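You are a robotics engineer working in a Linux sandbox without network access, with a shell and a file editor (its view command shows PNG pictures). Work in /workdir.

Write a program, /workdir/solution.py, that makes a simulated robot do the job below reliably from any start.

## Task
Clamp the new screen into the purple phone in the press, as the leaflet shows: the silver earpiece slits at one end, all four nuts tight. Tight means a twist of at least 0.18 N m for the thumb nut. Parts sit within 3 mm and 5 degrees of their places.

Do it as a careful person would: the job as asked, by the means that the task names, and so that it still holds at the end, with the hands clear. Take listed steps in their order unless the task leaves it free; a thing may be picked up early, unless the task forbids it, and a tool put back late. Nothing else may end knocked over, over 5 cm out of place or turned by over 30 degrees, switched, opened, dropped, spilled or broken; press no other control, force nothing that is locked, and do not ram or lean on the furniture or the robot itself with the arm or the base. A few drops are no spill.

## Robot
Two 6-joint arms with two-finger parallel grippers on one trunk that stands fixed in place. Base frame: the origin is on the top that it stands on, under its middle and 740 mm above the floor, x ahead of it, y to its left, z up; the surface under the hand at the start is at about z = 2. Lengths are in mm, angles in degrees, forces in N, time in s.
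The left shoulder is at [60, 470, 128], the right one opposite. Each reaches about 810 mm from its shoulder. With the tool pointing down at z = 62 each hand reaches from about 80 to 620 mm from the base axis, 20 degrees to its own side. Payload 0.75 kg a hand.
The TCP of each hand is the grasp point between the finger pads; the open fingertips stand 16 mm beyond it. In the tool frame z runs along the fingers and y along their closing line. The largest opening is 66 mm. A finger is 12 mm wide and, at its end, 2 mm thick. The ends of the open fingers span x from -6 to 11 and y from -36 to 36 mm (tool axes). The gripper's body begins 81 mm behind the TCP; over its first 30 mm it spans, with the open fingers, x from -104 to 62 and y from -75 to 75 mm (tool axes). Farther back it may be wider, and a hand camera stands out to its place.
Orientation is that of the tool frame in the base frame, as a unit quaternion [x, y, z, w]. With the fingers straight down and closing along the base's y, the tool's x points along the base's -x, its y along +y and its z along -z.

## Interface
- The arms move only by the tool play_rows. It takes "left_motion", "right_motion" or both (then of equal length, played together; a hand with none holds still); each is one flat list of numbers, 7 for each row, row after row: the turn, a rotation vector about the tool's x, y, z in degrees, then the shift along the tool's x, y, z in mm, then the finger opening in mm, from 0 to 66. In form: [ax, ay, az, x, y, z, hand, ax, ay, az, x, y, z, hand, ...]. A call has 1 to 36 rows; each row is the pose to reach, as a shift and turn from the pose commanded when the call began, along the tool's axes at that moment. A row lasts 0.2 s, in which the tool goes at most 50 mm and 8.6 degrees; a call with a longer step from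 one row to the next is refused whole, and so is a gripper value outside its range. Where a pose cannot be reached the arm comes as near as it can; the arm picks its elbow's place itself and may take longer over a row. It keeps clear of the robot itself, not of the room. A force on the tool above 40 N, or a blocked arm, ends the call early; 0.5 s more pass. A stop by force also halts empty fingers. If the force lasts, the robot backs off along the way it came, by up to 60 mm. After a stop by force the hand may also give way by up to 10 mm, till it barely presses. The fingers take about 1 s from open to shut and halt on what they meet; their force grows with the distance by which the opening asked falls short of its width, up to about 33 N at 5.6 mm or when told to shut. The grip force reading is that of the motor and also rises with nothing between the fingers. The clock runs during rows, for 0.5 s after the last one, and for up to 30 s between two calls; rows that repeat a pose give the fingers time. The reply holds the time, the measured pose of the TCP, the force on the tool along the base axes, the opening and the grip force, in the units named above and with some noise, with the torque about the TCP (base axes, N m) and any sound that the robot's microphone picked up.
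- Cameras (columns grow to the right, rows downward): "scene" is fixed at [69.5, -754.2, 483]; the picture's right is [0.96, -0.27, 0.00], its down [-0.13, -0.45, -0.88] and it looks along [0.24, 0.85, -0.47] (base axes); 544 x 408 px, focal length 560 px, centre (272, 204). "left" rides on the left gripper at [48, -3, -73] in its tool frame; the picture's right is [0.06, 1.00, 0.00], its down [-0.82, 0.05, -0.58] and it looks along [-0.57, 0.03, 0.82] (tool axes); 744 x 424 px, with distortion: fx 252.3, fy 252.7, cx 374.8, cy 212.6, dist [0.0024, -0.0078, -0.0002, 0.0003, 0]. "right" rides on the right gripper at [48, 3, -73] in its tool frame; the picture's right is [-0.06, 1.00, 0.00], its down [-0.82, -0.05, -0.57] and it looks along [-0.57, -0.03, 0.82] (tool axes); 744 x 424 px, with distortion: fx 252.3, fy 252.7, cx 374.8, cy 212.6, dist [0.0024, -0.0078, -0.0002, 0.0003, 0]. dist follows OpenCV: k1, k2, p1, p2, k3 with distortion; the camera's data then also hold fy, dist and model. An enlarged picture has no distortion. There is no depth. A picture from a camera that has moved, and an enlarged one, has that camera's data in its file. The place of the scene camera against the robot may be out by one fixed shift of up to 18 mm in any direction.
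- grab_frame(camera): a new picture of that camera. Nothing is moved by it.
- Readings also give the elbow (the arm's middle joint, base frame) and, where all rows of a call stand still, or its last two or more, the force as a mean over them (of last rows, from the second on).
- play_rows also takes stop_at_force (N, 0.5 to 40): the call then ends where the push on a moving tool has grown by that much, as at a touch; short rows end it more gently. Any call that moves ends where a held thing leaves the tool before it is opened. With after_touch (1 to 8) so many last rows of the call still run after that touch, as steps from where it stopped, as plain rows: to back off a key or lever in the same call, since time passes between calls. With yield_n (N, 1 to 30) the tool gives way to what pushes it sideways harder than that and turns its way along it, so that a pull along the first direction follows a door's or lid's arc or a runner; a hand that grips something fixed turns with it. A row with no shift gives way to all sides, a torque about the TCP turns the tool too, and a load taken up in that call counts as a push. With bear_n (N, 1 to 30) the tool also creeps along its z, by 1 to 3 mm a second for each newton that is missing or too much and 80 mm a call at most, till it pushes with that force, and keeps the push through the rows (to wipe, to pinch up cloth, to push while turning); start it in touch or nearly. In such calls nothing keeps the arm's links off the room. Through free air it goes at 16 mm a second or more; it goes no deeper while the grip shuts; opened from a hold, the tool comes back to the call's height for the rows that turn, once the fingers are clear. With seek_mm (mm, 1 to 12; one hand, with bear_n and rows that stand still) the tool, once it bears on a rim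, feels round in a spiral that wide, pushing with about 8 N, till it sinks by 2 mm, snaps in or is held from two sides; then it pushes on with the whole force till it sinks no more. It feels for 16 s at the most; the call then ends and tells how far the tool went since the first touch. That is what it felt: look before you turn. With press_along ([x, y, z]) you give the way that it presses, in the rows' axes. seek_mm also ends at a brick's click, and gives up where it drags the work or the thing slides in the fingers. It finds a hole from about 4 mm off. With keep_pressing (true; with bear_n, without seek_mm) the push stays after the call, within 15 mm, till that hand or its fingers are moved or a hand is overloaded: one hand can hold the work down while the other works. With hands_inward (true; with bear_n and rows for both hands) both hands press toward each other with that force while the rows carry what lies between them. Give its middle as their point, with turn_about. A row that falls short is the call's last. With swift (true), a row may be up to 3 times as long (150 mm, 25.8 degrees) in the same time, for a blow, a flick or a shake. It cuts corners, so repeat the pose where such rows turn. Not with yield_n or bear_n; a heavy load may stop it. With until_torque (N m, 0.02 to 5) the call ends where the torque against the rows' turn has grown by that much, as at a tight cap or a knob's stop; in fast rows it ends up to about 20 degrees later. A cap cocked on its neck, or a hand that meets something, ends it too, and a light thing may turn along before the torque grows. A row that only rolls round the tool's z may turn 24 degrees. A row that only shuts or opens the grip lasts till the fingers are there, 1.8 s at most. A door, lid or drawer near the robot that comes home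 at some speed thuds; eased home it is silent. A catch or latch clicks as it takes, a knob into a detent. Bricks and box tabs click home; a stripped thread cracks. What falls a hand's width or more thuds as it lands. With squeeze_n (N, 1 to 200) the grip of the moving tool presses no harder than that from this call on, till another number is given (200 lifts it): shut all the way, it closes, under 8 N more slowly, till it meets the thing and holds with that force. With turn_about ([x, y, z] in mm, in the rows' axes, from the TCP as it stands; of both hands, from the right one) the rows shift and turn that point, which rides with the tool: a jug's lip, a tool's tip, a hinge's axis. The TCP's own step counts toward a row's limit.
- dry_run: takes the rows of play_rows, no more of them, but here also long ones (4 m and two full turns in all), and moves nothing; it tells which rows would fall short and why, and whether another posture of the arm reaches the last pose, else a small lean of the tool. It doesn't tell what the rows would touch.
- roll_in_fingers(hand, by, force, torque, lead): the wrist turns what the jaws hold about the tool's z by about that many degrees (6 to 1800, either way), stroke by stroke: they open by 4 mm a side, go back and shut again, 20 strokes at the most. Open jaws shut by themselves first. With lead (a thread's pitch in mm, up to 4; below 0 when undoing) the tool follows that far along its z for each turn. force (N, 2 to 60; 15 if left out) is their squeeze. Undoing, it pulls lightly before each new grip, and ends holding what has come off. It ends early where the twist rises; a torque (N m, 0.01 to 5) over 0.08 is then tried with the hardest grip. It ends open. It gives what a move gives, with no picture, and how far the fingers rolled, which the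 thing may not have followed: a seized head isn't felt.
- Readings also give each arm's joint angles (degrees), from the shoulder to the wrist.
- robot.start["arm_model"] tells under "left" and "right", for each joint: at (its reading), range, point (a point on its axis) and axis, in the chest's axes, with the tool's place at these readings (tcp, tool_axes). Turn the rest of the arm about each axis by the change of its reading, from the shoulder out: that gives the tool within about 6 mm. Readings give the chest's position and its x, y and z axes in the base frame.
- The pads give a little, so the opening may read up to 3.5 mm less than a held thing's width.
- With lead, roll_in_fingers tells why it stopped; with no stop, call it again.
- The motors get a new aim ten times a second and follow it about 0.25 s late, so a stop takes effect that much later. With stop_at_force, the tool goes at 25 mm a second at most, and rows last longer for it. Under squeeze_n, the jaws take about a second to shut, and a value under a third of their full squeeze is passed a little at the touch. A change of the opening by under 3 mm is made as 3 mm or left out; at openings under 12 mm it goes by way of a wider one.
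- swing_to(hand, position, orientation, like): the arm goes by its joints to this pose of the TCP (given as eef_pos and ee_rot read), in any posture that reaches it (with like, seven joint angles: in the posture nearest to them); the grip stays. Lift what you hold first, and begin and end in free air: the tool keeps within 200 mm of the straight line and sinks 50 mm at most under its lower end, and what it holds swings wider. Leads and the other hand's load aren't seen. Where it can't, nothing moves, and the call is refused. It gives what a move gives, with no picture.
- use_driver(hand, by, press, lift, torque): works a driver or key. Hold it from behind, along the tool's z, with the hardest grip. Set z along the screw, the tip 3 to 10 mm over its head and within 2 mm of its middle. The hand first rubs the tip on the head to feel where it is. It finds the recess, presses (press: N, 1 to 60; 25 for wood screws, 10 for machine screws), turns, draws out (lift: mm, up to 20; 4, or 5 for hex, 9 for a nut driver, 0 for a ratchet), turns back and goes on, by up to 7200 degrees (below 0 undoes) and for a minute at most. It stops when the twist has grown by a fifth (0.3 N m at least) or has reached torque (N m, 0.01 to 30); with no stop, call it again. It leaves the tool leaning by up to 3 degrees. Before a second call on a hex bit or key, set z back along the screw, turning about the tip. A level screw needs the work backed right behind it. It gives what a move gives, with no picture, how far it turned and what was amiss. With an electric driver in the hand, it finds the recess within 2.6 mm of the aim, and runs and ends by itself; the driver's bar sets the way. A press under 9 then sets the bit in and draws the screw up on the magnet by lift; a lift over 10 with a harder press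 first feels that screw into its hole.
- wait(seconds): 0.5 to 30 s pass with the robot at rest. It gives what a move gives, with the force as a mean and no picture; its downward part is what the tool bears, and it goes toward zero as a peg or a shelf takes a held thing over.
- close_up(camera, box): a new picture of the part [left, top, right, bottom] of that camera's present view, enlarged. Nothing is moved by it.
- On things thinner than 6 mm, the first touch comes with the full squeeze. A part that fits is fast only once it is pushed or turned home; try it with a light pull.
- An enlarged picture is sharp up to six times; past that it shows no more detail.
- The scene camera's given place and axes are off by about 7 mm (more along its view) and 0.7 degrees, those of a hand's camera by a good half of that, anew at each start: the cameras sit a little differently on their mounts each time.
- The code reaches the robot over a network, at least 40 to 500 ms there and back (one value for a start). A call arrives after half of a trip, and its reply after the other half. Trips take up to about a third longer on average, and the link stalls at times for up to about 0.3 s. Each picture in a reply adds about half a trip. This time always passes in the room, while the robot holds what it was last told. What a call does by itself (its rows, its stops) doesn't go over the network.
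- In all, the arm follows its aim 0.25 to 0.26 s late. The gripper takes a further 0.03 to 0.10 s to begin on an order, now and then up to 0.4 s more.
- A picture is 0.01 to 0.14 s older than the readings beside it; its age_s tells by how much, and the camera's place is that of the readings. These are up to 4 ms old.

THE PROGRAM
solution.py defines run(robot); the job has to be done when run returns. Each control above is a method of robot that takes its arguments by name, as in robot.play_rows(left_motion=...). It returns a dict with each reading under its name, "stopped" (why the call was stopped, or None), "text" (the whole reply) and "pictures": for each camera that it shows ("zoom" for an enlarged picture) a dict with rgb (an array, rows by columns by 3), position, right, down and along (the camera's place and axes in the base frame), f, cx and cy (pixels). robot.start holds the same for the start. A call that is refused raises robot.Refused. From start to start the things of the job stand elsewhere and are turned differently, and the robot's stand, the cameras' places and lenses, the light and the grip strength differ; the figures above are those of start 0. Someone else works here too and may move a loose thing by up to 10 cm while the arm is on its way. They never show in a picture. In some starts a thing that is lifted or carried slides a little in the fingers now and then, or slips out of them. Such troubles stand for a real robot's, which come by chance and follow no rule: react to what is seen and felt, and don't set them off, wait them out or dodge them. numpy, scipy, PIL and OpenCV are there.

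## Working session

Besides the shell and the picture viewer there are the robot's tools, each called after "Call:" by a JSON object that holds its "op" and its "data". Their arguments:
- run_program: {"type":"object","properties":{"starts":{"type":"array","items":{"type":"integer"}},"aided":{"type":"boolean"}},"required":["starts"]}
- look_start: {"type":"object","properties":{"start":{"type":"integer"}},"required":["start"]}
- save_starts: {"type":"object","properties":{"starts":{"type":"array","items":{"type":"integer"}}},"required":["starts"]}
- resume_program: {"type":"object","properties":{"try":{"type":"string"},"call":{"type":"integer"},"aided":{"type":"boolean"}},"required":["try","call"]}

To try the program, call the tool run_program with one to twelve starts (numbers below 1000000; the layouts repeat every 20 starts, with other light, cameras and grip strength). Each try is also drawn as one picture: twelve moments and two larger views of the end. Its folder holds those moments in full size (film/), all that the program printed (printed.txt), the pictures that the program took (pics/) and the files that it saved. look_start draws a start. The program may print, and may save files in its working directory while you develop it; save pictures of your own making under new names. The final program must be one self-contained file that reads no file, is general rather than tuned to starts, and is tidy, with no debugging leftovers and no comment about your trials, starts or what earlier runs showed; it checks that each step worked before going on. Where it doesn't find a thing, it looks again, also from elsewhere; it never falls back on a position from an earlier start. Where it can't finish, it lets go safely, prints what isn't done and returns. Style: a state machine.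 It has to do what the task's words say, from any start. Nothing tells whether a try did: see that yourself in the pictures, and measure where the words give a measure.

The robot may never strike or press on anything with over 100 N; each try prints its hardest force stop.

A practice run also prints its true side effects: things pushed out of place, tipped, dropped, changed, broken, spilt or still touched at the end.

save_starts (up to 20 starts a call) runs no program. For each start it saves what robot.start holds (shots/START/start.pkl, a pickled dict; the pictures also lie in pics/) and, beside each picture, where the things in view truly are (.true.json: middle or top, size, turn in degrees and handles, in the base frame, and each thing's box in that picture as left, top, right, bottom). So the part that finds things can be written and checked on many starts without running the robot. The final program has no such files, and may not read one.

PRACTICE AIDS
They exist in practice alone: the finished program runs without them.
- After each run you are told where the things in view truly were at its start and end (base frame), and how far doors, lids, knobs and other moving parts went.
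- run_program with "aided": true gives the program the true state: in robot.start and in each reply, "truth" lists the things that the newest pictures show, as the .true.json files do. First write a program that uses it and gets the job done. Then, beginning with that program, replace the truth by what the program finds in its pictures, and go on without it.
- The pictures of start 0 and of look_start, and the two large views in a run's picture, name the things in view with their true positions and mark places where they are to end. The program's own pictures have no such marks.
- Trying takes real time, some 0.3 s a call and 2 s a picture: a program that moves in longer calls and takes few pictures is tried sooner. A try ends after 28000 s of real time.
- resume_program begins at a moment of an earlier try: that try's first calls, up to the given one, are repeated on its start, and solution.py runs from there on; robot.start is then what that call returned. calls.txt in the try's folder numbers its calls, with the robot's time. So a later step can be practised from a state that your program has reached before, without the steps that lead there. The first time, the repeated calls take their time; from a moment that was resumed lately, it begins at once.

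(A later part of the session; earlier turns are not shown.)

```bash
cd /workdir; cat src/h_job.py
```

```text
# ---------------------------------------------------------------------------------------------
# The job
# ---------------------------------------------------------------------------------------------

MOST_SETBACKS, MOST_SEARCHES, MOST_TRIES, MOST_STROKES, MOST_ROUNDS = 40, 3, 3, 12, 12

# Views of the press for an arm's calibration: bearing from the shoulder's side, distance, height.
PRESS_VIEWS = ((0, 150, 260), (0, 215, 140), (55, 150, 150), (125, 70, 150), (0, 60, 125), (-55, 140, 150), (-125, 70, 190))
SURVEY_SPOTS = ((-20, 240), (150, 240), (160, 60), (160, -90), (150, -230), (-20, -230), (-90, 0))

# Limits to a part's misplacement: what is aimed at, and what the task allows.
WELL_PLACED, PLACED = (2.2, 2.2, 3.0, 3.0), (3.0, 3.0, 5.0, 5.0)

CROSSWISE, NUT_GAP, WOUND_BACK, WOUND_UP = (0, 2, 1, 3), 38.0, -150.0, 165.0
# Twists in N m: where running down ends, what counts as tight with a margin, and what is aimed at.
SNUG_TWIST, TIGHT_TWIST, FULL_TWIST = 0.12, 0.22, 0.25


class Job:
    """The state machine. Each state is a method that returns the next one, or None at the end."""

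    def __init__(self, robot):
        self.robot = robot
        self.arms = [Arm(robot, 'left'), Arm(robot, 'right')]
        self.bench = Bench(self.arms, flat(250, 60, PRESS_TOP))
        self.calibrated, self.setbacks, self.searches = False, 0, 0
        self.carry, self.holding, self.target, self.source = None, False, None, None
        self.strokes, self.run_down_nuts, self.idle_twists = 0, set(), []
        self.rounds, self.tight_rounds = 0, np.zeros(len(BOLTS), int)

    def run(self, state=None):
        state = state or self.prepare
        while state:
            try:
                state = state()
            except (Setback, self.robot.Refused) as trouble:
                print(f'Setback in {state.__name__}: {trouble}')
                self.setbacks += 1
                state = self.recover if self.setbacks < MOST_SETBACKS + 5 else None
        self.report()

    @property
    def at_hand(self):
        """The arm at work, the part that it deals with and that part's kind."""
        return self.carry.arm, self.carry.part, self.carry.part.kind

    # Getting to know the bench

    def prepare(self):
        for arm in self.arms:
            arm.errors = np.zeros(len(ERROR_SPREAD))
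            arm.follow(np.linspace(arm.q, arm.joints_for(self.bench.resting_pose(arm)), 12)[1:])
        for arm in self.arms:
            for opening in (40, 60, 24, 50):
                arm.set_fingers(opening)
                if arm.find_fingers():
                    break
            else:
                raise Setback(f'the {arm.name} camera does not show the fingers')
        return self.measure_arms

    def measure_arms(self):
        """Looks at the press from all round with each arm, and learns the arms' errors from that."""
        bench, sightings = self.bench, []
        for arm in self.arms:
            bench.take_over(arm)
            arm.opening, overviews, found = WIDEST, [], 0
            for bearing, distance, height in PRESS_VIEWS:
                self.view_press(arm, bearing, distance, height if found else 260)
                sighting = self.sight_press(arm, *((30, 4, 12) if found else (60 if sightings else 160, 12, 24)))
                if sighting:
                    sightings.append(sighting)
                    found += 1
                    bench.set_station(calibrate(self.arms, sightings, bench.press))
                if height > 180:
                    overviews.append(arm.shoot())
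            if found < 5:
                raise Setback(f'the {arm.name} camera has not seen the press often enough')
            bench.balance(arm, overviews)
        self.calibrated = True
        return self.survey

    def view_press(self, arm, bearing, distance, height):
        """Goes to a view of the press, less far round it where the arm is too short or has no room."""
        centre = self.bench.origin
        lean = np.clip(np.degrees(np.arctan2(distance + 40, height + 70)) - 20, -15, 25)
        for share in (1, 0.85, 0.7, 0.55):
            toward = np.degrees(np.arctan2(*(centre - arm.shoulder)[1::-1])) + share * bearing * arm.side
            hand = hand_down(centre + rz(toward) @ (-distance, 0, height), toward, lean)
            if arm.reaches(hand) and clearance(hand, WIDEST, self.bench.obstacles()) > 10:
                break
        self.bench.travel(arm, self.bench.nearest_allowed(arm, hand))

    def sight_press(self, arm, radius, turn, rise):
        """A sighting of the press for the calibration, or None."""
        corners = list(itertools.product((-70 - radius, 70 + radius), (-100 - radius, 100 + radius), (0,)))
        shot = arm.shoot(apply(self.bench.press, corners))
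        fit = search_press(shot, self.bench.press, radius, turn, rise,
                           lambda fit: fit.quality > 0.75 and fit.count > 70 and fit.share('line') > 0.5)
        if fit is None:
            return None
        doubt = np.linalg.inv(fit.information + 1e-6 * np.eye(6)) + np.diag([0.04] * 3 + [0.2] * 3) ** 2
        return arm, arm.q, inverse(shot.camera) @ fit.frame, np.linalg.cholesky(np.linalg.inv(doubt)).T

    def survey(self):
        """Looks over the bench until all parts are known, each time from other sides."""
        for spot in SURVEY_SPOTS:
            if self.bench.missing(*LEAFLET_ORDER):
                self.bench.look_over(self.bench.origin + (*spot, 0), (0, 70, -70)[self.searches % 3])
        self.searches += 1
        return self.choose

    def seek(self):
        """Forgets the part at hand, whose pose is no longer known, and looks for it round where it was."""
        bench, (_, part, kind) = self.bench, self.at_hand
        print(f'Looking for the {kind.name} again.')
        spot = apply(part.frame_in(bench.press), kind.shape.middle)
        spot[2] = min(spot[2], 40)
        bench.parts.remove(part)
        self.carry, self.setbacks, self.searches = None, self.setbacks + 1, 0
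        for turn in (0, 90):
            if bench.missing(kind):
                bench.look_over(spot, turn)
            if bench.missing(kind):
                bench.identify(bench.nearer_arm(spot), (kind,), spot, 10 + 0.6 * kind.shape.radius)
        return self.choose

    # One trip of a part

    def choose(self):
        """Picks the next thing to do, in the leaflet's order."""
        kind = next((kind for kind in LEAFLET_ORDER if self.bench.open_places(kind)), None)
        self.carry = None
        if self.setbacks >= MOST_SETBACKS:
            return self.finish
        if kind is None:
            return self.run_down
        wanted = (kind,) if self.bench.disturbed else LEAFLET_ORDER
        if self.bench.missing(*wanted) and self.searches < MOST_SEARCHES:
            return self.survey
        self.carry, self.bench.disturbed = next_carry(self.bench, kind), True
        return self.approach if self.carry else self.finish

    def approach(self):
        arm, part, kind = self.at_hand
        planned, over_top = part.frame, kind.height - kind.tips + 5 * part.fallen
        self.bench.take_over(arm)
        arm.opening = min(kind.width + FINGER_ROOM, WIDEST)
        self.bench.travel(arm, self.bench.nearest_allowed(arm, self.taking_pose(over_top + 35)))
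        if not self.see_part(14, 12):
            return self.seek
        if not part.inspected and self.bench.place_near(part) is not None:
            return self.inspect
        if (kind.misplacement(part.frame, planned) > (8, 9, 9, 8)).any():
            self.setbacks += 1
            return self.choose
        if self.carry.shift is not None:
            return self.drag
        arm.move(self.taking_pose(over_top + 9))
        if not self.see_part(4, 3):
            return self.seek
        arm.hover(self.taking_pose(over_top + 2), 1.0, tries=4)
        return self.grasp

    def see_part(self, radius, turn):
        """Finds the part anew within radius and turn of where it lay. Returns whether it is there."""
        arm, part, kind = self.at_hand
        shot = arm.shoot(kind.box(part.frame, radius + 4))
        shot.solids = PRESS.solids_at(self.bench.press) + self.bench.solids(without=part)
        fit = locate(shot, kind, part.frame, radius, turn)
        if fit.quality > 0.5:
            part.frame = fit.frame
        return fit.quality > 0.5

    def taking_pose(self, height=0.0):
        """The hand's pose for the grip, or so high over it. In the press, the tips stay over what the part sinks into."""
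        _, part, kind = self.at_hand
        hand = part.stance @ self.carry.grip
        if kind.floor and self.bench.place_near(part) is not None:
            hand = raised(hand, max(PRESS_TOP + kind.places[0][2, 3] + kind.floor + 0.6 - hand[2, 3], 0))
        return flat(*(height * unit(UP - hand[2, 1] * hand[:3, 1]))) @ hand

    def drag(self):
        """Slides the part with the shut fingertips pressed on its top."""
        arm, part, kind = self.at_hand
        touch = part.stance @ self.carry.grip
        self.bench.take_over(arm)
        self.bench.travel(arm, raised(touch, 12))
        arm.set_fingers(0)
        arm.hover(raised(touch, 4), 1.5, tries=2)
        arm.rub(touch, self.carry.shift)
        arm.move(raised(arm.hand, 15), pace=5)
        arm.set_fingers(kind.width + 8)
        part.frame, part.inspected = flat(*self.carry.shift) @ part.frame, False
        self.setbacks += 1
        return self.inspect

    def grasp(self):
        """Takes the part and lifts it. Fingers that something beside it holds up are narrowed, and sink again."""
        arm, part, kind = self.at_hand
        within = np.clip(0.3 * (kind.height - kind.tips), 0.65, 1.5)
        over = arm.lower(self.taking_pose(), within)
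        if part.fallen or over > 2.5:
            arm.set_fingers(kind.width + 3)
            over = arm.lower(self.taking_pose(), within)
        if over > 2.5 + 2 * part.fallen:
            raise Setback(f'the fingers did not get down beside the {kind.name}')
        part.inspected = False
        arm.set_fingers(0, squeeze_n=kind.squeeze)
        if not kind.fills(arm.width):
            raise Setback(f'the fingers did not close on the {kind.name}')
        self.holding, self.source = True, part.stance
        planned = part.stance @ self.carry.grip
        self.carry.grip = inverse(part.stance) @ raised(planned, arm.hand[2, 3] - planned[2, 3])
        rise = 20 if self.bench.place_near(part) is None else kind.entry + 8
        arm.move(self.bench.nearest_allowed(arm, raised(arm.hand, rise)), pace=6)
        if kind.lost(arm.width):
            raise Setback(f'the {kind.name} did not come along')
        return self.bring

    def bring(self):
        arm, _, kind = self.at_hand
        self.target = self.bench.press @ self.carry.goal @ self.carry.grip
        over = raised(self.target, 14 + kind.entry * (self.carry.place is not None))
        if kind in (SPACER, NUT) and self.carry.place is not None:
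            over = flat(*-16 * unit(over[:2, 0])) @ over
        self.bench.travel(arm, self.bench.nearest_allowed(arm, over), self.carry)
        return self.put_down if self.carry.place is None else self.align

    def put_down(self):
        """Sets the part on a spot outside the press."""
        self.carry.arm.hover(raised(self.target, 5), 2.0, tries=2)
        self.carry.arm.sink(raised(self.target, -1.5), pace=2)
        return self.release

    def align(self):
        """Brings the part right over its place, by what the camera shows of it and of the press."""
        arm, _, kind = self.at_hand
        on_bolt = kind in (SPACER, NUT)
        for first, within in ((True, 1.0), (False, 0.5)):
            held = self.see_grip(0 if first else 1.5)
            if first or not on_bolt:
                press = self.see_press(arm.shoot(gap=kind.width), held)
            if first and on_bolt:
                press = self.see_bolt(held)
            self.target = press @ self.carry.goal @ self.carry.grip
            if np.linalg.norm(gap_between(self.target, arm.hand)[3:5]) > 30:
                raise Setback('the press has moved')
            arm.hover(raised(self.target, kind.entry + 2.5), within)
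        return self.insert

    def see_grip(self, least):
        """Finds how the part lies in the fingers, where it may have slid or swung. Returns its pose.

        A change of less than `least` mm is put down to the picture.
        """
        arm, _, kind = self.at_hand
        known, fits = arm.hand @ inverse(self.carry.grip), []
        looks = kind.squashed(arm.width + 0.8) if kind is TOP_PAD else kind
        for radius, swings, slides in ((5, (0,), (0,)), (15, (0, 8, -8, 16, -16), (0, 4, 8))):
            if not any(fit.quality > 0.65 for fit in fits):
                shot = arm.shoot(kind.box(known, radius + 1), gap=kind.width)
                fits += [locate(shot, looks, arm.hand @ pose(ry(swing), slide * UP) @ inverse(self.carry.grip),
                                radius, 0, (2, 2, 2, 2, 2, 2)) for swing in swings for slide in slides]
        best = max(fits, key=lambda fit: fit.quality)
        if best.quality < 0.5:
            raise Setback(f'the {kind.name} is not seen in the fingers')
        seen = best.frame @ flat(yaw=-yaw_of(inverse(known) @ best.frame) * (kind in (SPACER, NUT)))
        if np.abs(gap_between(seen, known) * (0.5, 0.5, 0.5, 1, 1, 1)).max() > least:
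            self.carry.grip = inverse(seen) @ arm.hand
        return arm.hand @ inverse(self.carry.grip)

    def see_bolt(self, held):
        """The press's pose, shifted so that the bolt for the part at hand stands where a close look shows it."""
        arm, _, kind = self.at_hand
        bolt = self.bench.press @ flat(*BOLTS[self.carry.place])
        shot = arm.shoot(apply(bolt, BOLT.points), gap=kind.width)
        shot.solids = kind.shape.solids_at(held, 0.5)
        fit = Fit([shot], BOLT, match(shot, BOLT, [bolt], 6, 0.25)[0][1], (0.01, 0.01, 0.01, 2, 2, 0.05), reaches=(4, 2))
        return flat(*(fit.frame - bolt)[:2, 3] * (fit.quality > 0.55 and fit.count > 20)) @ self.bench.press

    def see_press(self, shot, frame):
        """The press's pose as a shot shows it, behind the part at hand in the given pose."""
        bench, (_, part, kind) = self.bench, self.at_hand
        shot.solids = bench.solids(without=part, margin=1) + kind.shape.solids_at(frame, 1.5)
        fit = locate_press(shot, bench.press)
        if fit.quality < 0.5:
            shot.solids = kind.shape.solids_at(frame, 1.5)
            fit = search_press(shot, bench.press, 110, 20, 0, lambda fit: fit.share('top') > 0.75
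                               and fit.spread.max() < 0.8 and abs(fit.frame[2, 3] - PRESS_TOP) < 2.5)
        if fit is None:
            raise Setback('the press is not seen where it stood')
        bench.press = flat(*fit.frame[:2, 3], PRESS_TOP, yaw_of(fit.frame))
        return fit.frame

    def insert(self):
        """Lowers the part into what guides it and then home, with a wiggle where it catches."""
        arm, _, kind = self.at_hand
        home = max(kind.floor - self.carry.grip[2, 3], 0)
        for height in [kind.entry - 3.5] * (kind.entry > 5) + [home]:
            level = raised(self.target, height)
            arm.sink(raised(level, -1.5), pace=2)
            for sizes in ((1.5, 2), (2.5, 4), None):
                if arm.hand[2, 3] - level[2, 3] < (1.0 if height > home else min(0.55 * kind.entry, 2.5)):
                    break
                if sizes is None or kind is SCREEN:
                    raise Setback(f'the {kind.name} does not go in')
                arm.wiggle(*sizes)
        side, _, _, turn = kind.misplacement(*(hand @ inverse(self.carry.grip) for hand in (arm.hand, self.target)))
        if kind is SCREEN and self.carry.tries < MOST_TRIES and side + 0.7 * turn > 0.7:
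            self.carry.tries += 1
            arm.move(raised(arm.hand, 8), pace=4)
            return self.align
        return self.release

    def release(self):
        arm, part, kind = self.at_hand
        arm.set_fingers(kind.width + 8)
        rolled, self.holding, part.frame = part.fallen, False, arm.hand @ inverse(self.carry.grip)
        if rolled:
            arm.move(raised(arm.hand, 30), pace=6)
        return self.seek if rolled else self.inspect

    def inspect(self):
        """Looks at how the part lies. It counts as placed where it sits well; else it is taken again."""
        bench, (arm, part, kind) = self.bench, self.at_hand
        height = max(part.frame[2, 3] + kind.height + 15, 77)
        arm.move(bench.nearest_allowed(arm, raised(arm.hand, height - arm.hand[2, 3])), pace=8)
        if kind in SLABS:
            arm.move(bench.nearest_allowed(arm, arm.hand @ flat(x=15)))
        if not (self.see_part(6, 6) or self.see_part(16, 18)):
            return self.seek
        place = bench.place_near(part)
        if place is not None:
            seen = inverse(self.see_press(arm.shoot(), part.frame)) @ part.frame
            goal = bench.place_for(kind, place)
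            misplacement = kind.misplacement(seen, goal)
            well, shift = self.see_seat(goal) if kind is SCREEN else ((misplacement < WELL_PLACED).all(), None)
            if well or part.tries >= (2 + 5 * (kind is SCREEN)) and (misplacement < PLACED).all():
                part.place, part.frame, self.searches = place, flat(*seen[:2, 3], goal[2, 3], yaw_of(seen)), 0
                return self.choose
            print(f'The {kind.name} does not sit well.')
            part.tries += 1
            nudge = Planner(bench, part).drag(shift) if kind is SCREEN and part.tries % 5 else Carry(np.inf)
            if np.isfinite(nudge.cost) and self.setbacks < MOST_SETBACKS:
                self.carry = nudge
                return self.drag
        part.inspected = True
        self.setbacks += self.carry.place is not None
        return self.choose

    def see_seat(self, goal):
        phone = self.bench.press @ goal @ inverse(SCREEN.places[0]) @ PHONE.places[0]
        return screen_seat(self.carry.arm.shoot(PHONE.box(phone, 5)), phone)

    # The nuts

    def run_down(self):
        """Gives the next nut one stroke, until each is just on its spacer."""
        place = next((place for place in CROSSWISE if place not in self.run_down_nuts), None)
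        if place is None:
            return self.tighten
        if self.strokes >= MOST_STROKES:
            return self.finish
        height = self.reach_nut(place)
        if height is None:
            return self.seek
        arm, wanted, turned, snug = self.carry.arm, 360 * (height - 0.1) / PITCH, 0, False
        if wanted > 45:
            start = self.grip_nut(NUT.squeeze)
            snug = arm.roll(min(wanted, WOUND_UP - start), dip=0.7, until_torque=SNUG_TWIST)
            turned = arm.q[5] - start
            self.idle_twists += [arm.twist] * (not snug)
            self.let_go_nut()
        self.strokes += 1
        if turned > wanted - 110 or snug and height - PITCH * turned / 360 < 2.5:
            self.run_down_nuts.add(place)
            self.strokes = 0
        return self.run_down

    def tighten(self):
        """One crosswise round over the nuts. They are done when all are tight in two rounds running."""
        self.rounds += 1
        for place in CROSSWISE:
            if self.reach_nut(place) is None:
                return self.seek
            self.tight_rounds[place] = (self.tight_rounds[place] + 1) * (self.twist_nut() > TIGHT_TWIST)
        return self.finish if self.tight_rounds.min() >= 2 or self.rounds >= MOST_ROUNDS else self.tighten

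    def twist_nut(self):
        """Turns the nut in small steps, a quarter turn at most. Returns the most twist that it stood."""
        arm, most = self.carry.arm, 0
        self.grip_nut(200)
        centre, friction = arm.hand[:2, 3], np.median(self.idle_twists or [arm.twist + SNUG_TWIST])
        for _ in range(9):
            arm.roll(10, pace=6)
            twist = arm.twist - friction
            most = max(most, twist)
            slipping = most > TIGHT_TWIST and twist < most - 0.06 or np.linalg.norm(arm.hand[:2, 3] - centre) > 3
            if most > FULL_TWIST or slipping:
                break
        self.let_go_nut()
        return most

    def reach_nut(self, place):
        """Brings the open fingers round a nut. Returns how far it is over its seat, or None if it is gone."""
        bench, arm = self.bench, self.bench.nearer_arm(self.bench.press[:3, 3])
        nut = next(part for part in bench.parts if part.kind is NUT and part.place == place)
        self.carry, guess = Carry(0, arm, nut), nut.frame_in(bench.press)
        if np.linalg.norm(arm.hand[:3, 3] - guess[:3, 3]) > 14:
            bench.take_over(arm)
            arm.opening = NUT_GAP
            bench.travel(arm, raised(self.turning_pose(guess), 30))
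        for radius in (4, 22):
            fit = locate(arm.shoot(NUT.box(guess, radius + 4)), NUT, guess, radius, 15, (2, 2, 3, 3, 3, 4))
            height = fit.frame[2, 3] - PRESS_TOP - NUT_SEAT
            if fit.quality > 0.55 and height > -5:
                bench.press = flat(*(fit.frame[:2, 3] - guess[:2, 3])) @ bench.press
                nut.frame = flat(*nut.frame[:2, 3], NUT_SEAT + height)
                arm.hover(self.turning_pose(fit.frame), 1.0, tries=3)
                return height
        self.run_down_nuts.discard(place)
        return None

    def turning_pose(self, nut):
        """The hand's pose round a nut: deep, square to its flats, and with the wrist wound back."""
        hands = [hand_down(nut[:3, 3] - 6.5 * UP, yaw_of(nut) + yaw) for yaw in range(0, 360, NUT.period)]
        return min(hands, key=lambda hand: abs(self.carry.arm.joints_for(hand)[5] - WOUND_BACK))

    def grip_nut(self, squeeze):
        """Shuts the fingers on the nut. Returns the wrist's angle."""
        arm = self.carry.arm
        arm.set_fingers(0, squeeze_n=squeeze)
        if not NUT.fills(arm.width):
            raise Setback('the fingers have no hold on the thumb nut')
        return arm.q[5]

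    def let_go_nut(self):
        """Opens the fingers and winds the wrist back."""
        arm = self.carry.arm
        arm.set_fingers(NUT_GAP)
        back = NUT.period * round((arm.q[5] - WOUND_BACK) / NUT.period)
        if back and arm.roll(-back):
            raise Setback('the open fingers met something while winding back')

    # Setbacks, and the end

    def recover(self):
        """Lifts the hand clear. A part that it still holds is brought anew, or at last put back."""
        if not self.calibrated:
            return self.prepare if self.setbacks < MOST_TRIES else self.finish
        if self.carry is None:
            return self.choose
        bench, carry, (arm, part, kind) = self.bench, self.carry, self.at_hand
        bench.mishaps.append(arm.hand)
        if self.holding:
            arm.set_fingers(0)
        dropped = self.holding and kind.lost(arm.width)
        if dropped:
            self.holding, part.frame = False, levelled(arm.hand @ inverse(carry.grip))
        if not self.holding:
            arm.set_fingers(kind.width + FINGER_ROOM)
        if arm.hand[2, 3] < TRAVEL_HEIGHT - 10:
            arm.move(bench.nearest_allowed(arm, raised(arm.hand, 20)), pace=6)
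        if not self.holding:
            return self.seek if dropped else self.choose
        carry.tries += 1
        if carry.tries > MOST_TRIES or self.setbacks >= MOST_SETBACKS:
            carry.goal, carry.place = inverse(bench.press) @ self.source, None
        return self.bring

    def finish(self):
        self.carry = None
        for arm in self.arms:
            self.bench.park(arm)

    def report(self):
        undone = [f'{len(self.bench.open_places(kind))} x {kind.name} to place'
                  for kind in LEAFLET_ORDER if self.bench.open_places(kind)]
        slack = (self.tight_rounds == 0).sum()
        undone += [f'{slack} x {NUT.name} to tighten'] if slack else []
        print('Not done: ' + ', '.join(undone) + '.' if undone else 'Done: the screen is clamped and all four nuts are tight.')


def run(robot):
    Job(robot).run()
```

```bash
cd /workdir; cat src/e_parts.py
```

```text
# ---------------------------------------------------------------------------------------------
# The press and the parts. The press's frame lies in the middle of its top face, y along its length.
# ---------------------------------------------------------------------------------------------

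PRESS_TOP, BOLT_TOP, THREAD_START, NUT_SEAT, PITCH = 18.0, 49.65, 46.6, 41.5, 1.0
CORNERS = ((1, 1), (-1, 1), (-1, -1), (1, -1))
BOLTS = [(46.0 * x, 32.0 * y) for x, y in CORNERS]
PEGS = [(37.8 * x, 70.8 * y) for x, y in CORNERS]
SLIT_AT = 53.9


def press_shape():
    shape = Shape().prism(rounded(129.5, 199.5, 5.3, steps=3), -15.5, -0.7, 6)
    shape.ring(rounded(59.67, 125.46, 6.3, steps=3), 0, 4, 'line')
    for bolt, peg in zip(BOLTS, PEGS):
        shape.ring(polygon(2.08, 10, bolt), BOLT_TOP, 2, 'mark', 'bolt').solid(polygon(2.9, 8, bolt), 0, 48)
        shape.walls(polygon(3.02, 24, bolt), 35, 47.3, 3, 'bolt').ring(rounded(3.73, 3.73, 0, peg), 8.7, 1.5, 'mark', 'peg')
    return shape


def bolt_shape():
    """A bolt's end: its flat tip, the shank's outline and the far side of the round shoulder between them."""
    shape = Shape((0, 0, BOLT_TOP)).ring(polygon(2.08, 20), BOLT_TOP, 1, 'mark').walls(polygon(3.02, 24), 42.5, 47.3, 0.7)
    shoulder = polygon(2.75, 24)
    for a, b in zip(shoulder, np.roll(shoulder, -1, 0)):
        shape.edge((*a, 48.6), (*b, 48.6), [unit(np.r_[-(a + b), -1])] * 2, 1)
    return shape


def stop_shape():
    outline = np.array([(7.0, 7), (-20, 7), (-20, -7), (-7, -7), (-7, -20), (7, -20)])
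    shape = Shape((-6.5, -6.5, 11)).ring(outline, 11, 1.5).ring(outline, 0, 3, 'foot')
    shape.ring(rounded(6.63, 6.63, 0), 11, 1.5, 'mark')
    return shape.solid(rounded(27, 14, 0, (-6.5, 0)), 0, 11).solid(rounded(14, 27, 0, (0, -6.5)), 0, 11)


def purple_edge(inside, outside):
    return inside @ (0.5, -1, 0.5) > np.maximum(outside @ (0.5, -1, 0.5), 0) + 3


def slab_shape(length, width, height, radius, colour):
    outline = rounded(length, width, radius)
    shape = Shape((0, 0, height), lambda inside, outside: colour(inside)).ring(outline, height, 3)
    return shape.ring(outline, 0, 20, 'under').solid(outline, 0, height - 0.1)


def phone_shape():
    outline = rounded(126.65, 60.35, 7.8)
    shape = Shape((0, 0, 6.6), purple_edge).ring(outline, 6.6, 3).ring(outline, 0, 20, 'under').solid(outline, 0, 4.8)
    shape.ring(rounded(65.46, 43.3, 2, (-6.95, 0), 1), 5.27, 3, 'mark')
    shape.ring(rounded(10.7, 25.5, 0.5, (53.1, 0), 1), 5, 3, 'mark')
    return shape.ring(rounded(4.3, 17.8, 1.9, (53.7, 0), 2), 5, 2, 'mark', 'slit')


def screen_shape():
    return slab_shape(122, 56.26, 2.95, 5.8, dark).ring(rounded(4.2, 18.4, 2, (SLIT_AT, 0), 2), 2.95, 2, 'mark', 'slit')


def plate_shape():
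    outline, knob = rounded(120, 116, 0), polygon(16, 24)
    shape = Shape((0, 0, 10)).ring(outline, 10, 5).ring(outline, 0, 5, 'foot')
    for x, y in BOLTS:
        shape.ring(polygon(4.2, 12, (y, x)), 10, 3, 'mark')
    return shape.ring(knob, 33.5, 4).ring(knob, 19, 4, 'foot').solid(knob, 19, 33.5)


def ring_shape(radius, sides, bottom, top, hole):
    outline = polygon(radius, sides)
    shape = Shape((0, 0, top)).prism(outline, bottom, top, 1.3).walls(outline, bottom + 1, top - 1, 2)
    return shape.ring(polygon(hole, 20), top, 2, 'mark').ring(polygon(hole, 20), 0, 2, 'under')


def nut_shape():
    boss = polygon(7, 24)
    return ring_shape(13, 12, 4, 14, 3.35).ring(boss, 0, 2, 'foot').walls(boss, 0, 4, 2).solid(boss, 0, 4)


def yellow(view):
    red, green, blue = cv2.split(view)
    return (blue < 0.5 * red) & (green > 0.55 * red) & (red > 60)


def red(view):
    return (view[..., 0] > 1.8 * view[..., 1]) & (view[..., 0] > 50)


def blue(view):
    return (view[..., 2] > 1.6 * view[..., 0]) & (view[..., 2] > 60)


def dark(view):
    return view.max(2) < 100


def pierced(view):
    """Small dark spots in something white."""
    filled = cv2.morphologyEx(view[..., 2], cv2.MORPH_CLOSE, np.ones((7, 7), np.uint8))
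    return (filled > 135) & (view[..., 2] < 0.62 * filled)


class Kind:
    """One kind of part: how it looks, how it is held and where it goes.

    sign: (test of the colour, height, least and most area) of the patch by which it is spotted.
    period: the turn after which it fits its place again.
    holds: (x, y, yaw) of the grips; tips: how far over its underside the fingertips go.
    places: its poses in the press; entry: how far over its place it meets what guides it.
    floor: how far over its place the fingertips have to stay; from there it drops in.
    falls: the rotations, other than upright, in which it may come to rest.
    """

    def __init__(self, name, shape, sign, period, holds, width, tips, places, entry,
                 squeeze=20, lean=20, floor=0, falls=()):
        self.name, self.shape, self.sign, self.period, self.falls = name, shape, sign, period, falls
        self.width, self.tips, self.places, self.entry, self.squeeze = width, tips, places, entry, squeeze
        self.height, self.floor = shape.points[:, 2].max(), floor
        self.grips = [(hand_down((x, y, tips + 0.12 * max(abs(tilt) - 4, 0)), yaw, tilt) @ flat(x=-3),
                       0.2 * abs(tilt) + 4 * (abs(x) > 10))
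                      for x, y, yaw in holds for tilt in (0, 4, -4, 10, -10, 20, -20, 30, -30) if abs(tilt) <= lean]

    def turned(self, frame, yaw):
        """The frame turned about the upright line through the middle of the shape."""
        middle = apply(frame, self.shape.middle)
        return flat(*middle, yaw) @ flat(*-middle) @ frame

    def resting(self, rotation, spot):
        """The pose in which the part, turned by a rotation, has its middle over a spot and rests on its level."""
        lowest = min((self.shape.points @ rotation[2]).min(), 0)
        return pose(rotation, spot - (*(rotation @ self.shape.middle)[:2], lowest))

    def squashed(self, width):
        """The same kind, as it looks when the fingers squash it to a width."""
        kind, shape = copy.copy(self), copy.copy(self.shape)
        kind.shape, shape.points = shape, shape.points * (1, width / self.width, 1)
        return kind

    def box(self, frame, margin):
        """The corners of a box round the part."""
        low, high = self.shape.points.min(0), self.shape.points.max(0)
        return apply(frame, list(itertools.product(*zip(low - (margin, margin, 0), high + (margin, margin, 0)))))

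    def spans(self, frame, points, margin=0):
        """Which points lie over or under the part in a pose."""
        outline, spots = (apply(inverse(levelled(frame)), them)[..., :2] for them in (apply(frame, self.shape.points), points))
        return ((spots > outline.min(0) - margin) & (spots < outline.max(0) + margin)).all(-1)

    def misplacement(self, frame, goal):
        """How far a pose is off a goal: sideways, in height, in tilt and in turn."""
        gap = inverse(goal) @ frame
        turn = abs(wrapped(yaw_of(gap), self.period)) * (self.period > 90)
        return np.array([np.linalg.norm(gap[:2, 3]), gap[2, 3], tilt_of(gap), turn])

    def fills(self, width):
        """Whether shut fingers with this opening can have the part between them."""
        return self.width - 5.5 < width < self.width + 2.2

    def lost(self, width):
        """Whether shut fingers with this opening surely hold the part no longer."""
        return width < self.width - 12


ACROSS = [(x, 0, yaw) for x in (0, 25, -25) for yaw in (0, 180)]
ALL_ROUND = [(0, 0, yaw) for yaw in range(0, 360, 30)]
STOP = Kind('corner stop', stop_shape(), (yellow, 11, 200, 2200), 360,
            [(0, -6.5, 0), (0, -6.5, 180), (-6.5, 0, 90), (-6.5, 0, 270)], 27, 3.0,
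            [flat(*peg, 0, 90 * k) for k, peg in enumerate(PEGS)], 9.0, lean=30)
BASE_PAD = Kind('base pad', slab_shape(124.7, 58.85, 4.3, 6.8, red), (red, 10, 4500, 12000), 180,
                ACROSS, 59, 1.2, [flat(yaw=-90)], 11.0, squeeze=14, lean=10)
PHONE = Kind('phone', phone_shape(), (dark, 8, 1700, 4200), 360,
             ACROSS, 60, 1.8, [flat(z=5, yaw=-90)], 6.0, squeeze=30, lean=10)
SCREEN = Kind('screen', screen_shape(), (dark, 10, 3500, 11000), 360,
              ACROSS, 56.5, 0.6, [flat(z=10.5, yaw=-90)], 2.5, squeeze=14, lean=4, floor=2.5)
TOP_PAD = Kind('top pad', slab_shape(120.3, 56, 6.9, 6.8, blue), (blue, 10, 4500, 12000), 180,
               ACROSS, 56, 2.0, [flat(z=13.5, yaw=-90)], 4.5, squeeze=14)
PLATE = Kind('pressure plate', plate_shape(), (dark, 32, 550, 1900), 180,
             ALL_ROUND, 32, 20.0, [flat(z=20.3, yaw=-90)], BOLT_TOP - 20.3, squeeze=30)
SPACER = Kind('spacer', ring_shape(9, 20, 0, 10, 3.64), (pierced, 12, 8, 110), 30,
              ALL_ROUND, 18, 2.0, [flat(*bolt, 31.5) for bolt in BOLTS], BOLT_TOP - 31.5, floor=4.5, falls=(rx(90),))
NUT = Kind('thumb nut', nut_shape(), STOP.sign, 30,
           ALL_ROUND, 25, 2.5, [flat(*bolt, THREAD_START) for bolt in BOLTS], BOLT_TOP - THREAD_START,
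           squeeze=30, falls=[rx(tilt) for tilt in range(30, 181, 30)])
SLABS = (BASE_PAD, PHONE, SCREEN, TOP_PAD)
LEAFLET_ORDER = (STOP, *SLABS, PLATE, SPACER, NUT)
PRESS, BOLT = press_shape(), bolt_shape()
RIM = Shape((0, 0, 8)).ring(rounded(123.9, 58.36, 6.8), 8, 3, 'line')
SLIT = Shape((SLIT_AT, 0, 8.45)).ring(rounded(4.2, 18.4, 2, (SLIT_AT, 0), 2), 8.45, 1.5, 'mark')


class Part:
    """A part that has been found. Once it is in the press, its frame is kept in the press's frame."""

    def __init__(self, kind, frame):
        self.kind, self.frame, self.place = kind, frame, None
        self.tries, self.inspected = 0, False

    @property
    def stance(self):
        """The pose that grips refer to: level, unless the part clearly leans on something."""
        return self.frame if np.radians(tilt_of(self.frame)) * self.kind.shape.radius > 3 else levelled(self.frame)

    @property
    def fallen(self):
        return tilt_of(self.frame) > (13 if self.kind in SLABS else 25 if self.kind.falls else 180)

    def frame_in(self, press):
        return self.frame if self.place is None else press @ self.frame

    def covers(self, spot, press, margin):
        return self.kind.spans(self.frame_in(press), spot, margin)


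def slit_shows(shot, shape, frame):
    """1 if the bright earpiece slit shows where a pose has it, -1 if it does not, 0 if that end is hidden."""
    level = shape.points[shape.group == 'slit'][0, 2]
    spots = apply(frame, [(SLIT_AT + 1.5 * x, y, level) for x in range(-5, 6) for y in (-5, 0, 5)])
    grey = shot.colours(shot.pixels(spots)).reshape(11, 9).mean(1)
    if (grey[3:-3] - np.maximum(grey[:-6], grey[6:])).max() > 60:
        return 1
    return -int(shot.shows(spots[9:-9]).all())


def locate(shot, kind, guess, radius, turn, spread=(4, 4, 6, 4, 4, 4)):
    """Finds a part within radius and turn of a guess. Returns the best fit, which may be a poor one."""
    shape, small = kind.shape, kind.shape.radius < 30
    step = 6 if small else 3
    reach = min(turn, kind.period / 2 if tilt_of(guess) < 25 else 180)
    guesses = [kind.turned(guess, yaw) for yaw in step * np.arange(-(reach // step), reach // step + 1)]
    matches = match(shot, shape, guesses, radius, 0.6 if small else 1.2)
    starts = [frame for _, frame in matches[:3]] + [guess]
    best = max((Fit([shot], shape, start, spread) for start in starts), key=lambda fit: fit.merit)
    if 'slit' in shape.group:
        other = kind.turned(best.frame, 180)
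        if slit_shows(shot, shape, other) > slit_shows(shot, shape, best.frame):
            return Fit([shot], shape, other, spread)
    return best


def locate_leaning(shots, kind, guess):
    """The best fit of a slab in shots from several sides; it may lean far out of the guessed pose."""
    starts = [guess @ pose(lean, (0, 0, 0)) for lean in (np.eye(3), rx(35), rx(-35), ry(35), ry(-35))]
    fits = [Fit(shots, kind.shape, start, (30, 30, 10, 20, 20, 20), reaches=(24, 16, 12, 8, 4, 2)) for start in starts]
    return max(fits + [Fit(shots, kind.shape, guess, (4, 4, 6, 8, 8, 8))], key=lambda fit: fit.merit)


def locate_press(shot, guess):
    """The best fit of the press near a guess whose height is well known."""
    starts = (guess, match(shot, PRESS, [guess], 10, 1.0)[0][1])
    fits = [Fit([shot], PRESS, guess, (0.3, 0.3, 0.6, 3, 3, 0.4), start, reaches)
            for start in starts for reaches in ((3, 2, 2), (8, 4, 2))]
    return max(fits, key=lambda fit: fit.count - 5 * (fit.frame[2, 3] - guess[2, 3]) ** 2)


def search_press(shot, guess, radius, turn, rise, accept):
    """The first accepted fit of the press within radius, turn and rise of a guess, or None."""
    guesses = [guess @ flat(z=z, yaw=yaw) for z in range(-rise, rise + 1, 12) for yaw in range(-turn, turn + 1, 4)]
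    fits = (Fit([shot], PRESS, start, (4, 4, 4, 20, 20, 20), reaches=(10, 6, 4, 2))
            for _, start in match(shot, PRESS, guesses, radius, 3)[:10])
    return next(filter(accept, fits), None)


def screen_seat(shot, phone):
    """Whether the screen lies within the phone's rim, and else the shift that should bring it there."""
    rim = Fit([shot], RIM, phone, (0.3, 0.3, 1, 2, 2, 0.5), reaches=(10, 6, 4, 2))
    slit = Fit([shot], SLIT, match(shot, SLIT, [rim.frame], 10, 0.4)[0][1], (0.01, 0.01, 0.01, 3, 3, 0.01))
    offset = (inverse(rim.frame) @ slit.frame)[:2, 3] + (0.5, 0)
    seated = rim.quality > 0.8 and slit.quality > 0.7 and (np.abs(offset) < (1.2, 0.9)).all()
    return seated, -phone[:2, :2] @ (offset + 1.5 * np.sign(offset))
```

```bash
cd /workdir; cat src/f_bench.py
```

```text
# ---------------------------------------------------------------------------------------------
# The bench: what stands where, and which poses of the hands are free
# ---------------------------------------------------------------------------------------------

# The work station, from the table top under the middle of the press.
MAT_LOW, MAT_HIGH, MAT_COLOUR = np.array([-89, -310]), np.array([221, 310]), np.array([160, 150, 127])
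LEAFLET = np.array([(238, -212, 0), (238, 222, 0), (391, 222, 275), (391, -212, 275)], float)
BOTTLES = (((63, -392), 24, 100), ((7, -452), 20, 70), ((-27, -395), 20, 50))
SIDE_WALL, RISER_TOP = 590.0, 9.0

TRAVEL_HEIGHT = 115.0


def column(centre, radii, heights, lean=0.0):
    """Points on a round column, which may lean toward x by so many mm for each mm of its height."""
    rings = [np.c_[polygon(np.interp(z, heights, radii), 32, centre), np.full(32, z)] + (lean * z, 0, 0)
             for z in np.arange(heights[0], heights[-1] + 1, 10)]
    return np.concatenate(rings)


def hand_boxes(gap):
    """Boxes (low, high) round one half of a hand, in x, distance from the middle and height over the tips."""
    levels = (0, 5, 10, 16, 24, 34, 46, 70, 97)
    boxes = [((min(-6, -1 - 0.364 * top), gap / 2 - 3, bottom),
              (max(11, 9.2 + 0.183 * top), gap / 2 + 2.5 + 0.474 * top * (1.35 if top > 50 else 1), top))
             for bottom, top in zip(levels, levels[1:])]
    boxes += [((20, 0, 65), (78, 35, 135)), ((-108, 0, 97), (62, 75, 140)), ((-60, 0, 140), (60, 60, 250))]
    return np.array(boxes, float).transpose(1, 0, 2)


def clearance(hand, gap, points):
    """How near the hand comes to the points that are higher than its fingertips."""
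    lower_tip = hand[2, 3] - abs(hand[2, 1]) * gap / 2
    points = points[(points[:, 2] > lower_tip + 1) & (np.abs(points[:, :2] - hand[:2, 3]) < 190).all(1)]
    local = apply(inverse(hand), points) * (1, 1, -1)
    local[:, 1] = np.abs(local[:, 1])
    low, high = hand_boxes(gap)
    outside = np.maximum(low - local[:, None], local[:, None] - high).clip(0)
    return np.sqrt((outside ** 2).sum(2).min(initial=1e4))


class Bench:
    """The press, the parts found so far and the furniture round them."""

    def __init__(self, arms, press):
        self.arms, self.parts, self.risers, self.mishaps = arms, [], [], []
        self.disturbed = False
        self.set_station(press)

    def set_station(self, press):
        self.press, self.origin = press, press[:3, 3] * (1, 1, 0)

    def nearer_arm(self, spot):
        return min(self.arms, key=lambda arm: np.linalg.norm(arm.shoulder[:2] - spot[:2]))

    def loose(self, kind):
        return [part for part in self.parts if part.kind is kind and part.place is None]

    def open_places(self, kind):
        taken = [part.place for part in self.parts if part.kind is kind]
        return [place for place in range(len(kind.places)) if place not in taken]

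    def place_for(self, kind, place):
        """Where a part belongs in the press's frame; the screen follows the phone as that lies."""
        if kind is SCREEN:
            phone = next(part for part in self.parts if part.kind is PHONE)
            return phone.frame @ inverse(PHONE.places[0]) @ kind.places[place]
        return kind.places[place]

    def place_near(self, part):
        """The open place at which a loose part lies more or less, or None."""
        for place in self.open_places(part.kind):
            if part.kind.misplacement(part.frame, self.press @ self.place_for(part.kind, place))[0] < 10:
                return place
        return None

    def missing(self, *kinds):
        return any(len(self.loose(kind)) < len(self.open_places(kind)) for kind in kinds)

    # Room for the hands

    def obstacles(self, without=None):
        across, up = np.meshgrid(np.linspace(0, 1, 44), np.linspace(0, 1, 30))
        leaflet = LEAFLET[0] + np.outer(across, LEAFLET[1] - LEAFLET[0]) + np.outer(up, LEAFLET[3] - LEAFLET[0])
        face = list(itertools.product(range(-60, 61, 8), range(-96, 97, 8), (0,)))
        points = [leaflet + self.origin, apply(self.press, PRESS.points), apply(self.press, face)]
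        points += [column((0, 0), (48, 48), (0, 50)), column((28, 0), (40, 44, 44), (60, 120, 400), lean=-0.5)]
        points += [column(centre, (radius, radius), (0, top)) + self.origin for centre, radius, top in BOTTLES]
        points += [column(arm.shoulder[:2], (110, 110, 78, 78), (0, 15, 80, 200)) for arm in self.arms]
        points += [apply(part.frame_in(self.press), part.kind.shape.points) for part in self.parts if part is not without]
        return np.concatenate(points + self.risers)

    def allows(self, arm, hand):
        """Whether the arm reaches the pose with its elbow clear of the side wall."""
        q = arm.joints_for(hand)
        corner = arm.shoulder + rz(q[0]) @ ry(q[1]) @ (0, 0, UPPER_ARM[2])
        return arm.reaches(hand) and corner[1] + 55 < self.origin[1] + SIDE_WALL

    def nearest_allowed(self, arm, hand):
        """The pose itself, or else the nearest one on the line to the shoulder that is allowed."""
        outward = unit((hand[:3, 3] - arm.shoulder) * (1, 1, 0))
        for shift in (0, -4, -8, -15, 15, -25, 30, -40, 60, -60, 90, -90, 120, -130):
            if self.allows(arm, flat(*(shift * outward)) @ hand):
                return flat(*(shift * outward)) @ hand
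        raise Setback(f'the {arm.name} arm has no way over a place')

    def travel(self, arm, hand, carry=None):
        """Takes the hand up, over everything on the bench, and down to a pose."""
        obstacles = self.obstacles(without=carry and carry.part)
        for height in (TRAVEL_HEIGHT, 160, 220, 290):
            ends = [self.nearest_allowed(arm, raised(end, max(height - end[2, 3], 0))) for end in (arm.hand, hand)]
            first, last = (arm.joints_for(end) for end in ends)
            way = np.linspace(first, last, 3 + int(np.abs(last - first).max() / 6))
            if all(clearance(arm.hand_at(q), WIDEST, obstacles) > 10 for q in way[1:-1]):
                break
        if carry:
            way = self.low_way(carry, way, obstacles, (arm.hand[2, 3], hand[2, 3]))
        first, last = arm.hand_at(way[0]), arm.hand_at(way[-1])
        arm.follow(arm.straight(arm.hand, first, 25) + list(way[1:]) + arm.straight(last, hand, 25))

    def low_way(self, carry, way, obstacles, end_heights):
        """A way in short steps on which a part is carried no higher than it has to be."""
        arm, stride = carry.arm, 20.0
        points = carry.part.kind.shape.points
        load = apply(inverse(carry.grip), np.r_[points, points * (1, 1, 0)])
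        tallest = 2 + max(kind.height for kind in LEAFLET_ORDER if self.open_places(kind))
        length = np.linalg.norm(np.diff([arm.hand_at(q)[:3, 3] for q in way], axis=0), axis=1).sum()
        hands = [arm.hand_at(q) for q in np.linspace(way[0], way[-1], max(len(way), 2 + int(length / stride)))]
        heights = []
        for hand in hands:
            underside = apply(hand, load)
            near = cKDTree(underside[:, :2]).query(obstacles[:, :2], distance_upper_bound=30)[0] < 30
            drop = underside[:, 2].min() - obstacles[near, 2].max(initial=tallest) - 10
            while drop > 0 and not (self.allows(arm, raised(hand, -drop))
                                    and clearance(raised(hand, -drop), WIDEST, obstacles) > 10):
                drop -= 10
            heights.append(hand[2, 3] - max(drop, 0))
        heights[0], heights[-1] = np.maximum((heights[0], heights[-1]), end_heights)
        steps = np.arange(len(hands))
        heights = (np.array(heights) - stride * np.abs(steps[:, None] - steps)).max(1)
        return [arm.joints_for(raised(hand, min(height - hand[2, 3], 0))) for hand, height in zip(hands, heights)]

    def resting_pose(self, arm):
        return hand_down(arm.shoulder + (300, 0, 110), 0)

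    def park(self, arm):
        if np.linalg.norm(gap_between(arm.hand, self.resting_pose(arm))[3:]) > 50:
            self.travel(arm, self.resting_pose(arm))

    def take_over(self, arm):
        """Gets the other arm out of this one's way."""
        for other in self.arms:
            if other is not arm:
                self.park(other)

    # Looking

    def solids(self, without=None, margin=0.0):
        """The solids of the parts, which hide other things."""
        return [solid for part in self.parts if part is not without
                for solid in part.kind.shape.solids_at(part.frame_in(self.press), margin)]

    def balance(self, arm, shots):
        """Sets a camera's colours so that the mat looks as it should."""
        spots = np.array([(x, y, 2) for x in range(MAT_LOW[0] + 9, MAT_HIGH[0], 12)
                          for y in range(MAT_LOW[1] + 9, MAT_HIGH[1], 12) if abs(x) > 80 or abs(y) > 115]) + self.origin
        colours = np.concatenate([shot.colours(shot.pixels(spots))[shot.shows(spots)] for shot in shots])
        arm.gain = arm.gain * MAT_COLOUR / np.median(colours, 0)

    def spots(self, shot, sign):
        """The middles of the patches in a shot that have a part's colour and size."""
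        test, height, least, most = sign
        grain, half, middle = 1.5, 280, self.origin + (66, 0, height)
        view, known = shot.from_above(middle, half, grain)
        y, x = (np.indices(known.shape) - half) * grain + middle[1::-1, None, None]
        known &= np.hypot(x - shot.eye[0], y - shot.eye[1]) < 1.3 * shot.eye[2]
        known &= (np.abs(x - middle[0]) < 270) & (y > middle[1] - 385) & (np.hypot(x, y) > 70)
        for arm in self.arms:
            known &= np.hypot(x - arm.shoulder[0], y - arm.shoulder[1]) > 112
        known = known.astype(np.uint8)
        covers = [LEAFLET + self.origin] + [apply(self.press, PRESS.points[PRESS.group != 'bolt'])] * (test is dark)
        covers += [apply(part.frame_in(self.press), part.kind.shape.points)
                   for part in self.parts if part.place is not None and part.kind.sign == sign]
        for cover in covers:
            cells = (shot.on_level(shot.pixels(cover), height)[:, :2] - middle[:2]) / grain + half
            cv2.fillConvexPoly(known, cv2.convexHull(cells.clip(-2e4, 2e4).astype(np.int32)), 0)
        brush = cv2.getStructuringElement(cv2.MORPH_ELLIPSE, (1 + 2 * int(0.2 * np.sqrt(least) / grain),) * 2)
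        patches = cv2.morphologyEx(test(view) & known, cv2.MORPH_OPEN, brush)
        _, _, sizes, centres = cv2.connectedComponentsWithStats(patches)
        return [middle + (*(centre - half) * grain, 0) for size, centre in zip(sizes[1:, 4], centres[1:])
                if least < size * grain ** 2 < most]

    def go_over(self, spot, turn):
        """Takes the nearer arm to a view of a spot, looking outward but for the given turn. Returns that arm."""
        arm = self.nearer_arm(spot)
        away = spot[:2] - arm.shoulder[:2]
        hand = hand_down((*spot[:2], 230), np.degrees(np.arctan2(away[1], away[0])) + turn) @ flat(x=40)
        self.take_over(arm)
        arm.opening = 14
        self.travel(arm, self.nearest_allowed(arm, hand))
        return arm

    def look_over(self, spot, turn):
        """Adds the missing parts that are seen from over a spot."""
        arm = self.go_over(spot, turn)
        overview = arm.shoot()
        for kinds in ((BASE_PAD,), (TOP_PAD,), (PHONE,), (SCREEN,), (PLATE,), (STOP, NUT), (SPACER,)):
            for patch in self.spots(overview, kinds[0].sign):
                known = [part for part in self.parts if part.kind in kinds or not self.disturbed]
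                if self.missing(*kinds) and not any(part.covers(patch, self.press, 4) for part in known):
                    self.identify(arm, kinds, patch, 8 + 0.3 * kinds[0].shape.radius)

    def identify(self, arm, kinds, spot, radius):
        """Looks closely round a spot, and adds the part that lies there if it is of one of the kinds.

        Once things have been disturbed, a part may also lie or lean on the press or on another part;
        a slab is then looked at from two sides.
        """
        reach = kinds[0].shape.radius * (1 + 0.2 * self.disturbed) + radius
        box = spot + reach * np.array(list(itertools.product((-1, 1), (-1, 1), (0,))))
        twice = self.disturbed and kinds[0] in SLABS
        shots = [self.go_over(spot, turn).shoot(box) for turn in (0, 90)] if twice else [arm.shoot(box)]
        for shot in shots:
            shot.solids = PRESS.solids_at(self.press)
        by_press = (np.abs(apply(inverse(self.press), spot)[:2]) < np.array([65, 100]) + reach).all()
        levels = range(3, 74 if by_press else 14, 10) if self.disturbed else (3,)
        found = []
        for shot, kind, level in itertools.product(shots, kinds, levels):
            for rotation in (np.eye(3), *kind.falls * self.disturbed):
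                below = shot.on_level(shot.pixels(spot), level + kind.height)[0] - kind.height * UP
                guess = kind.resting(rotation, below)
                fit = locate(shot, kind, guess, radius, 180)
                likely = abs(tilt_of(fit.frame) - tilt_of(guess)) < 25 and -9 < fit.frame[2, 3] - guess[2, 3] < 13
                if twice:
                    fit = locate_leaning(shots, kind, fit.frame)
                    likely = fit.quality > 0.7 and tilt_of(fit.frame) < 75 and -6 < fit.frame[2, 3] < 85
                points = apply(fit.frame, kind.shape.points)
                known = any(part.kind is kind and part.covers(points.mean(0), self.press, -3) for part in self.parts)
                if shot.shows(points[kind.shape.group != 'under']).mean() > 0.75 and not known and likely and fit.quality > 0.62:
                    found.append((fit.merit, kind, fit.frame))
        if found:
            self.add(*max(found, key=lambda entry: entry[0])[1:])

    def add(self, kind, frame):
        """Takes note of a part that is still wanted, and of the riser that it lies on."""
        if self.missing(kind) or not self.disturbed:
            self.parts.append(Part(kind, frame))
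        if kind in (BASE_PAD, SCREEN) and 5 < frame[2, 3] < 14 and not self.disturbed:
            riser = [(x, y, 0) for x in range(-60, 61, 6) for y in range(-24, 25, 6)]
            self.risers.append(apply(flat(*frame[:2, 3], RISER_TOP, yaw_of(frame)), riser))
```

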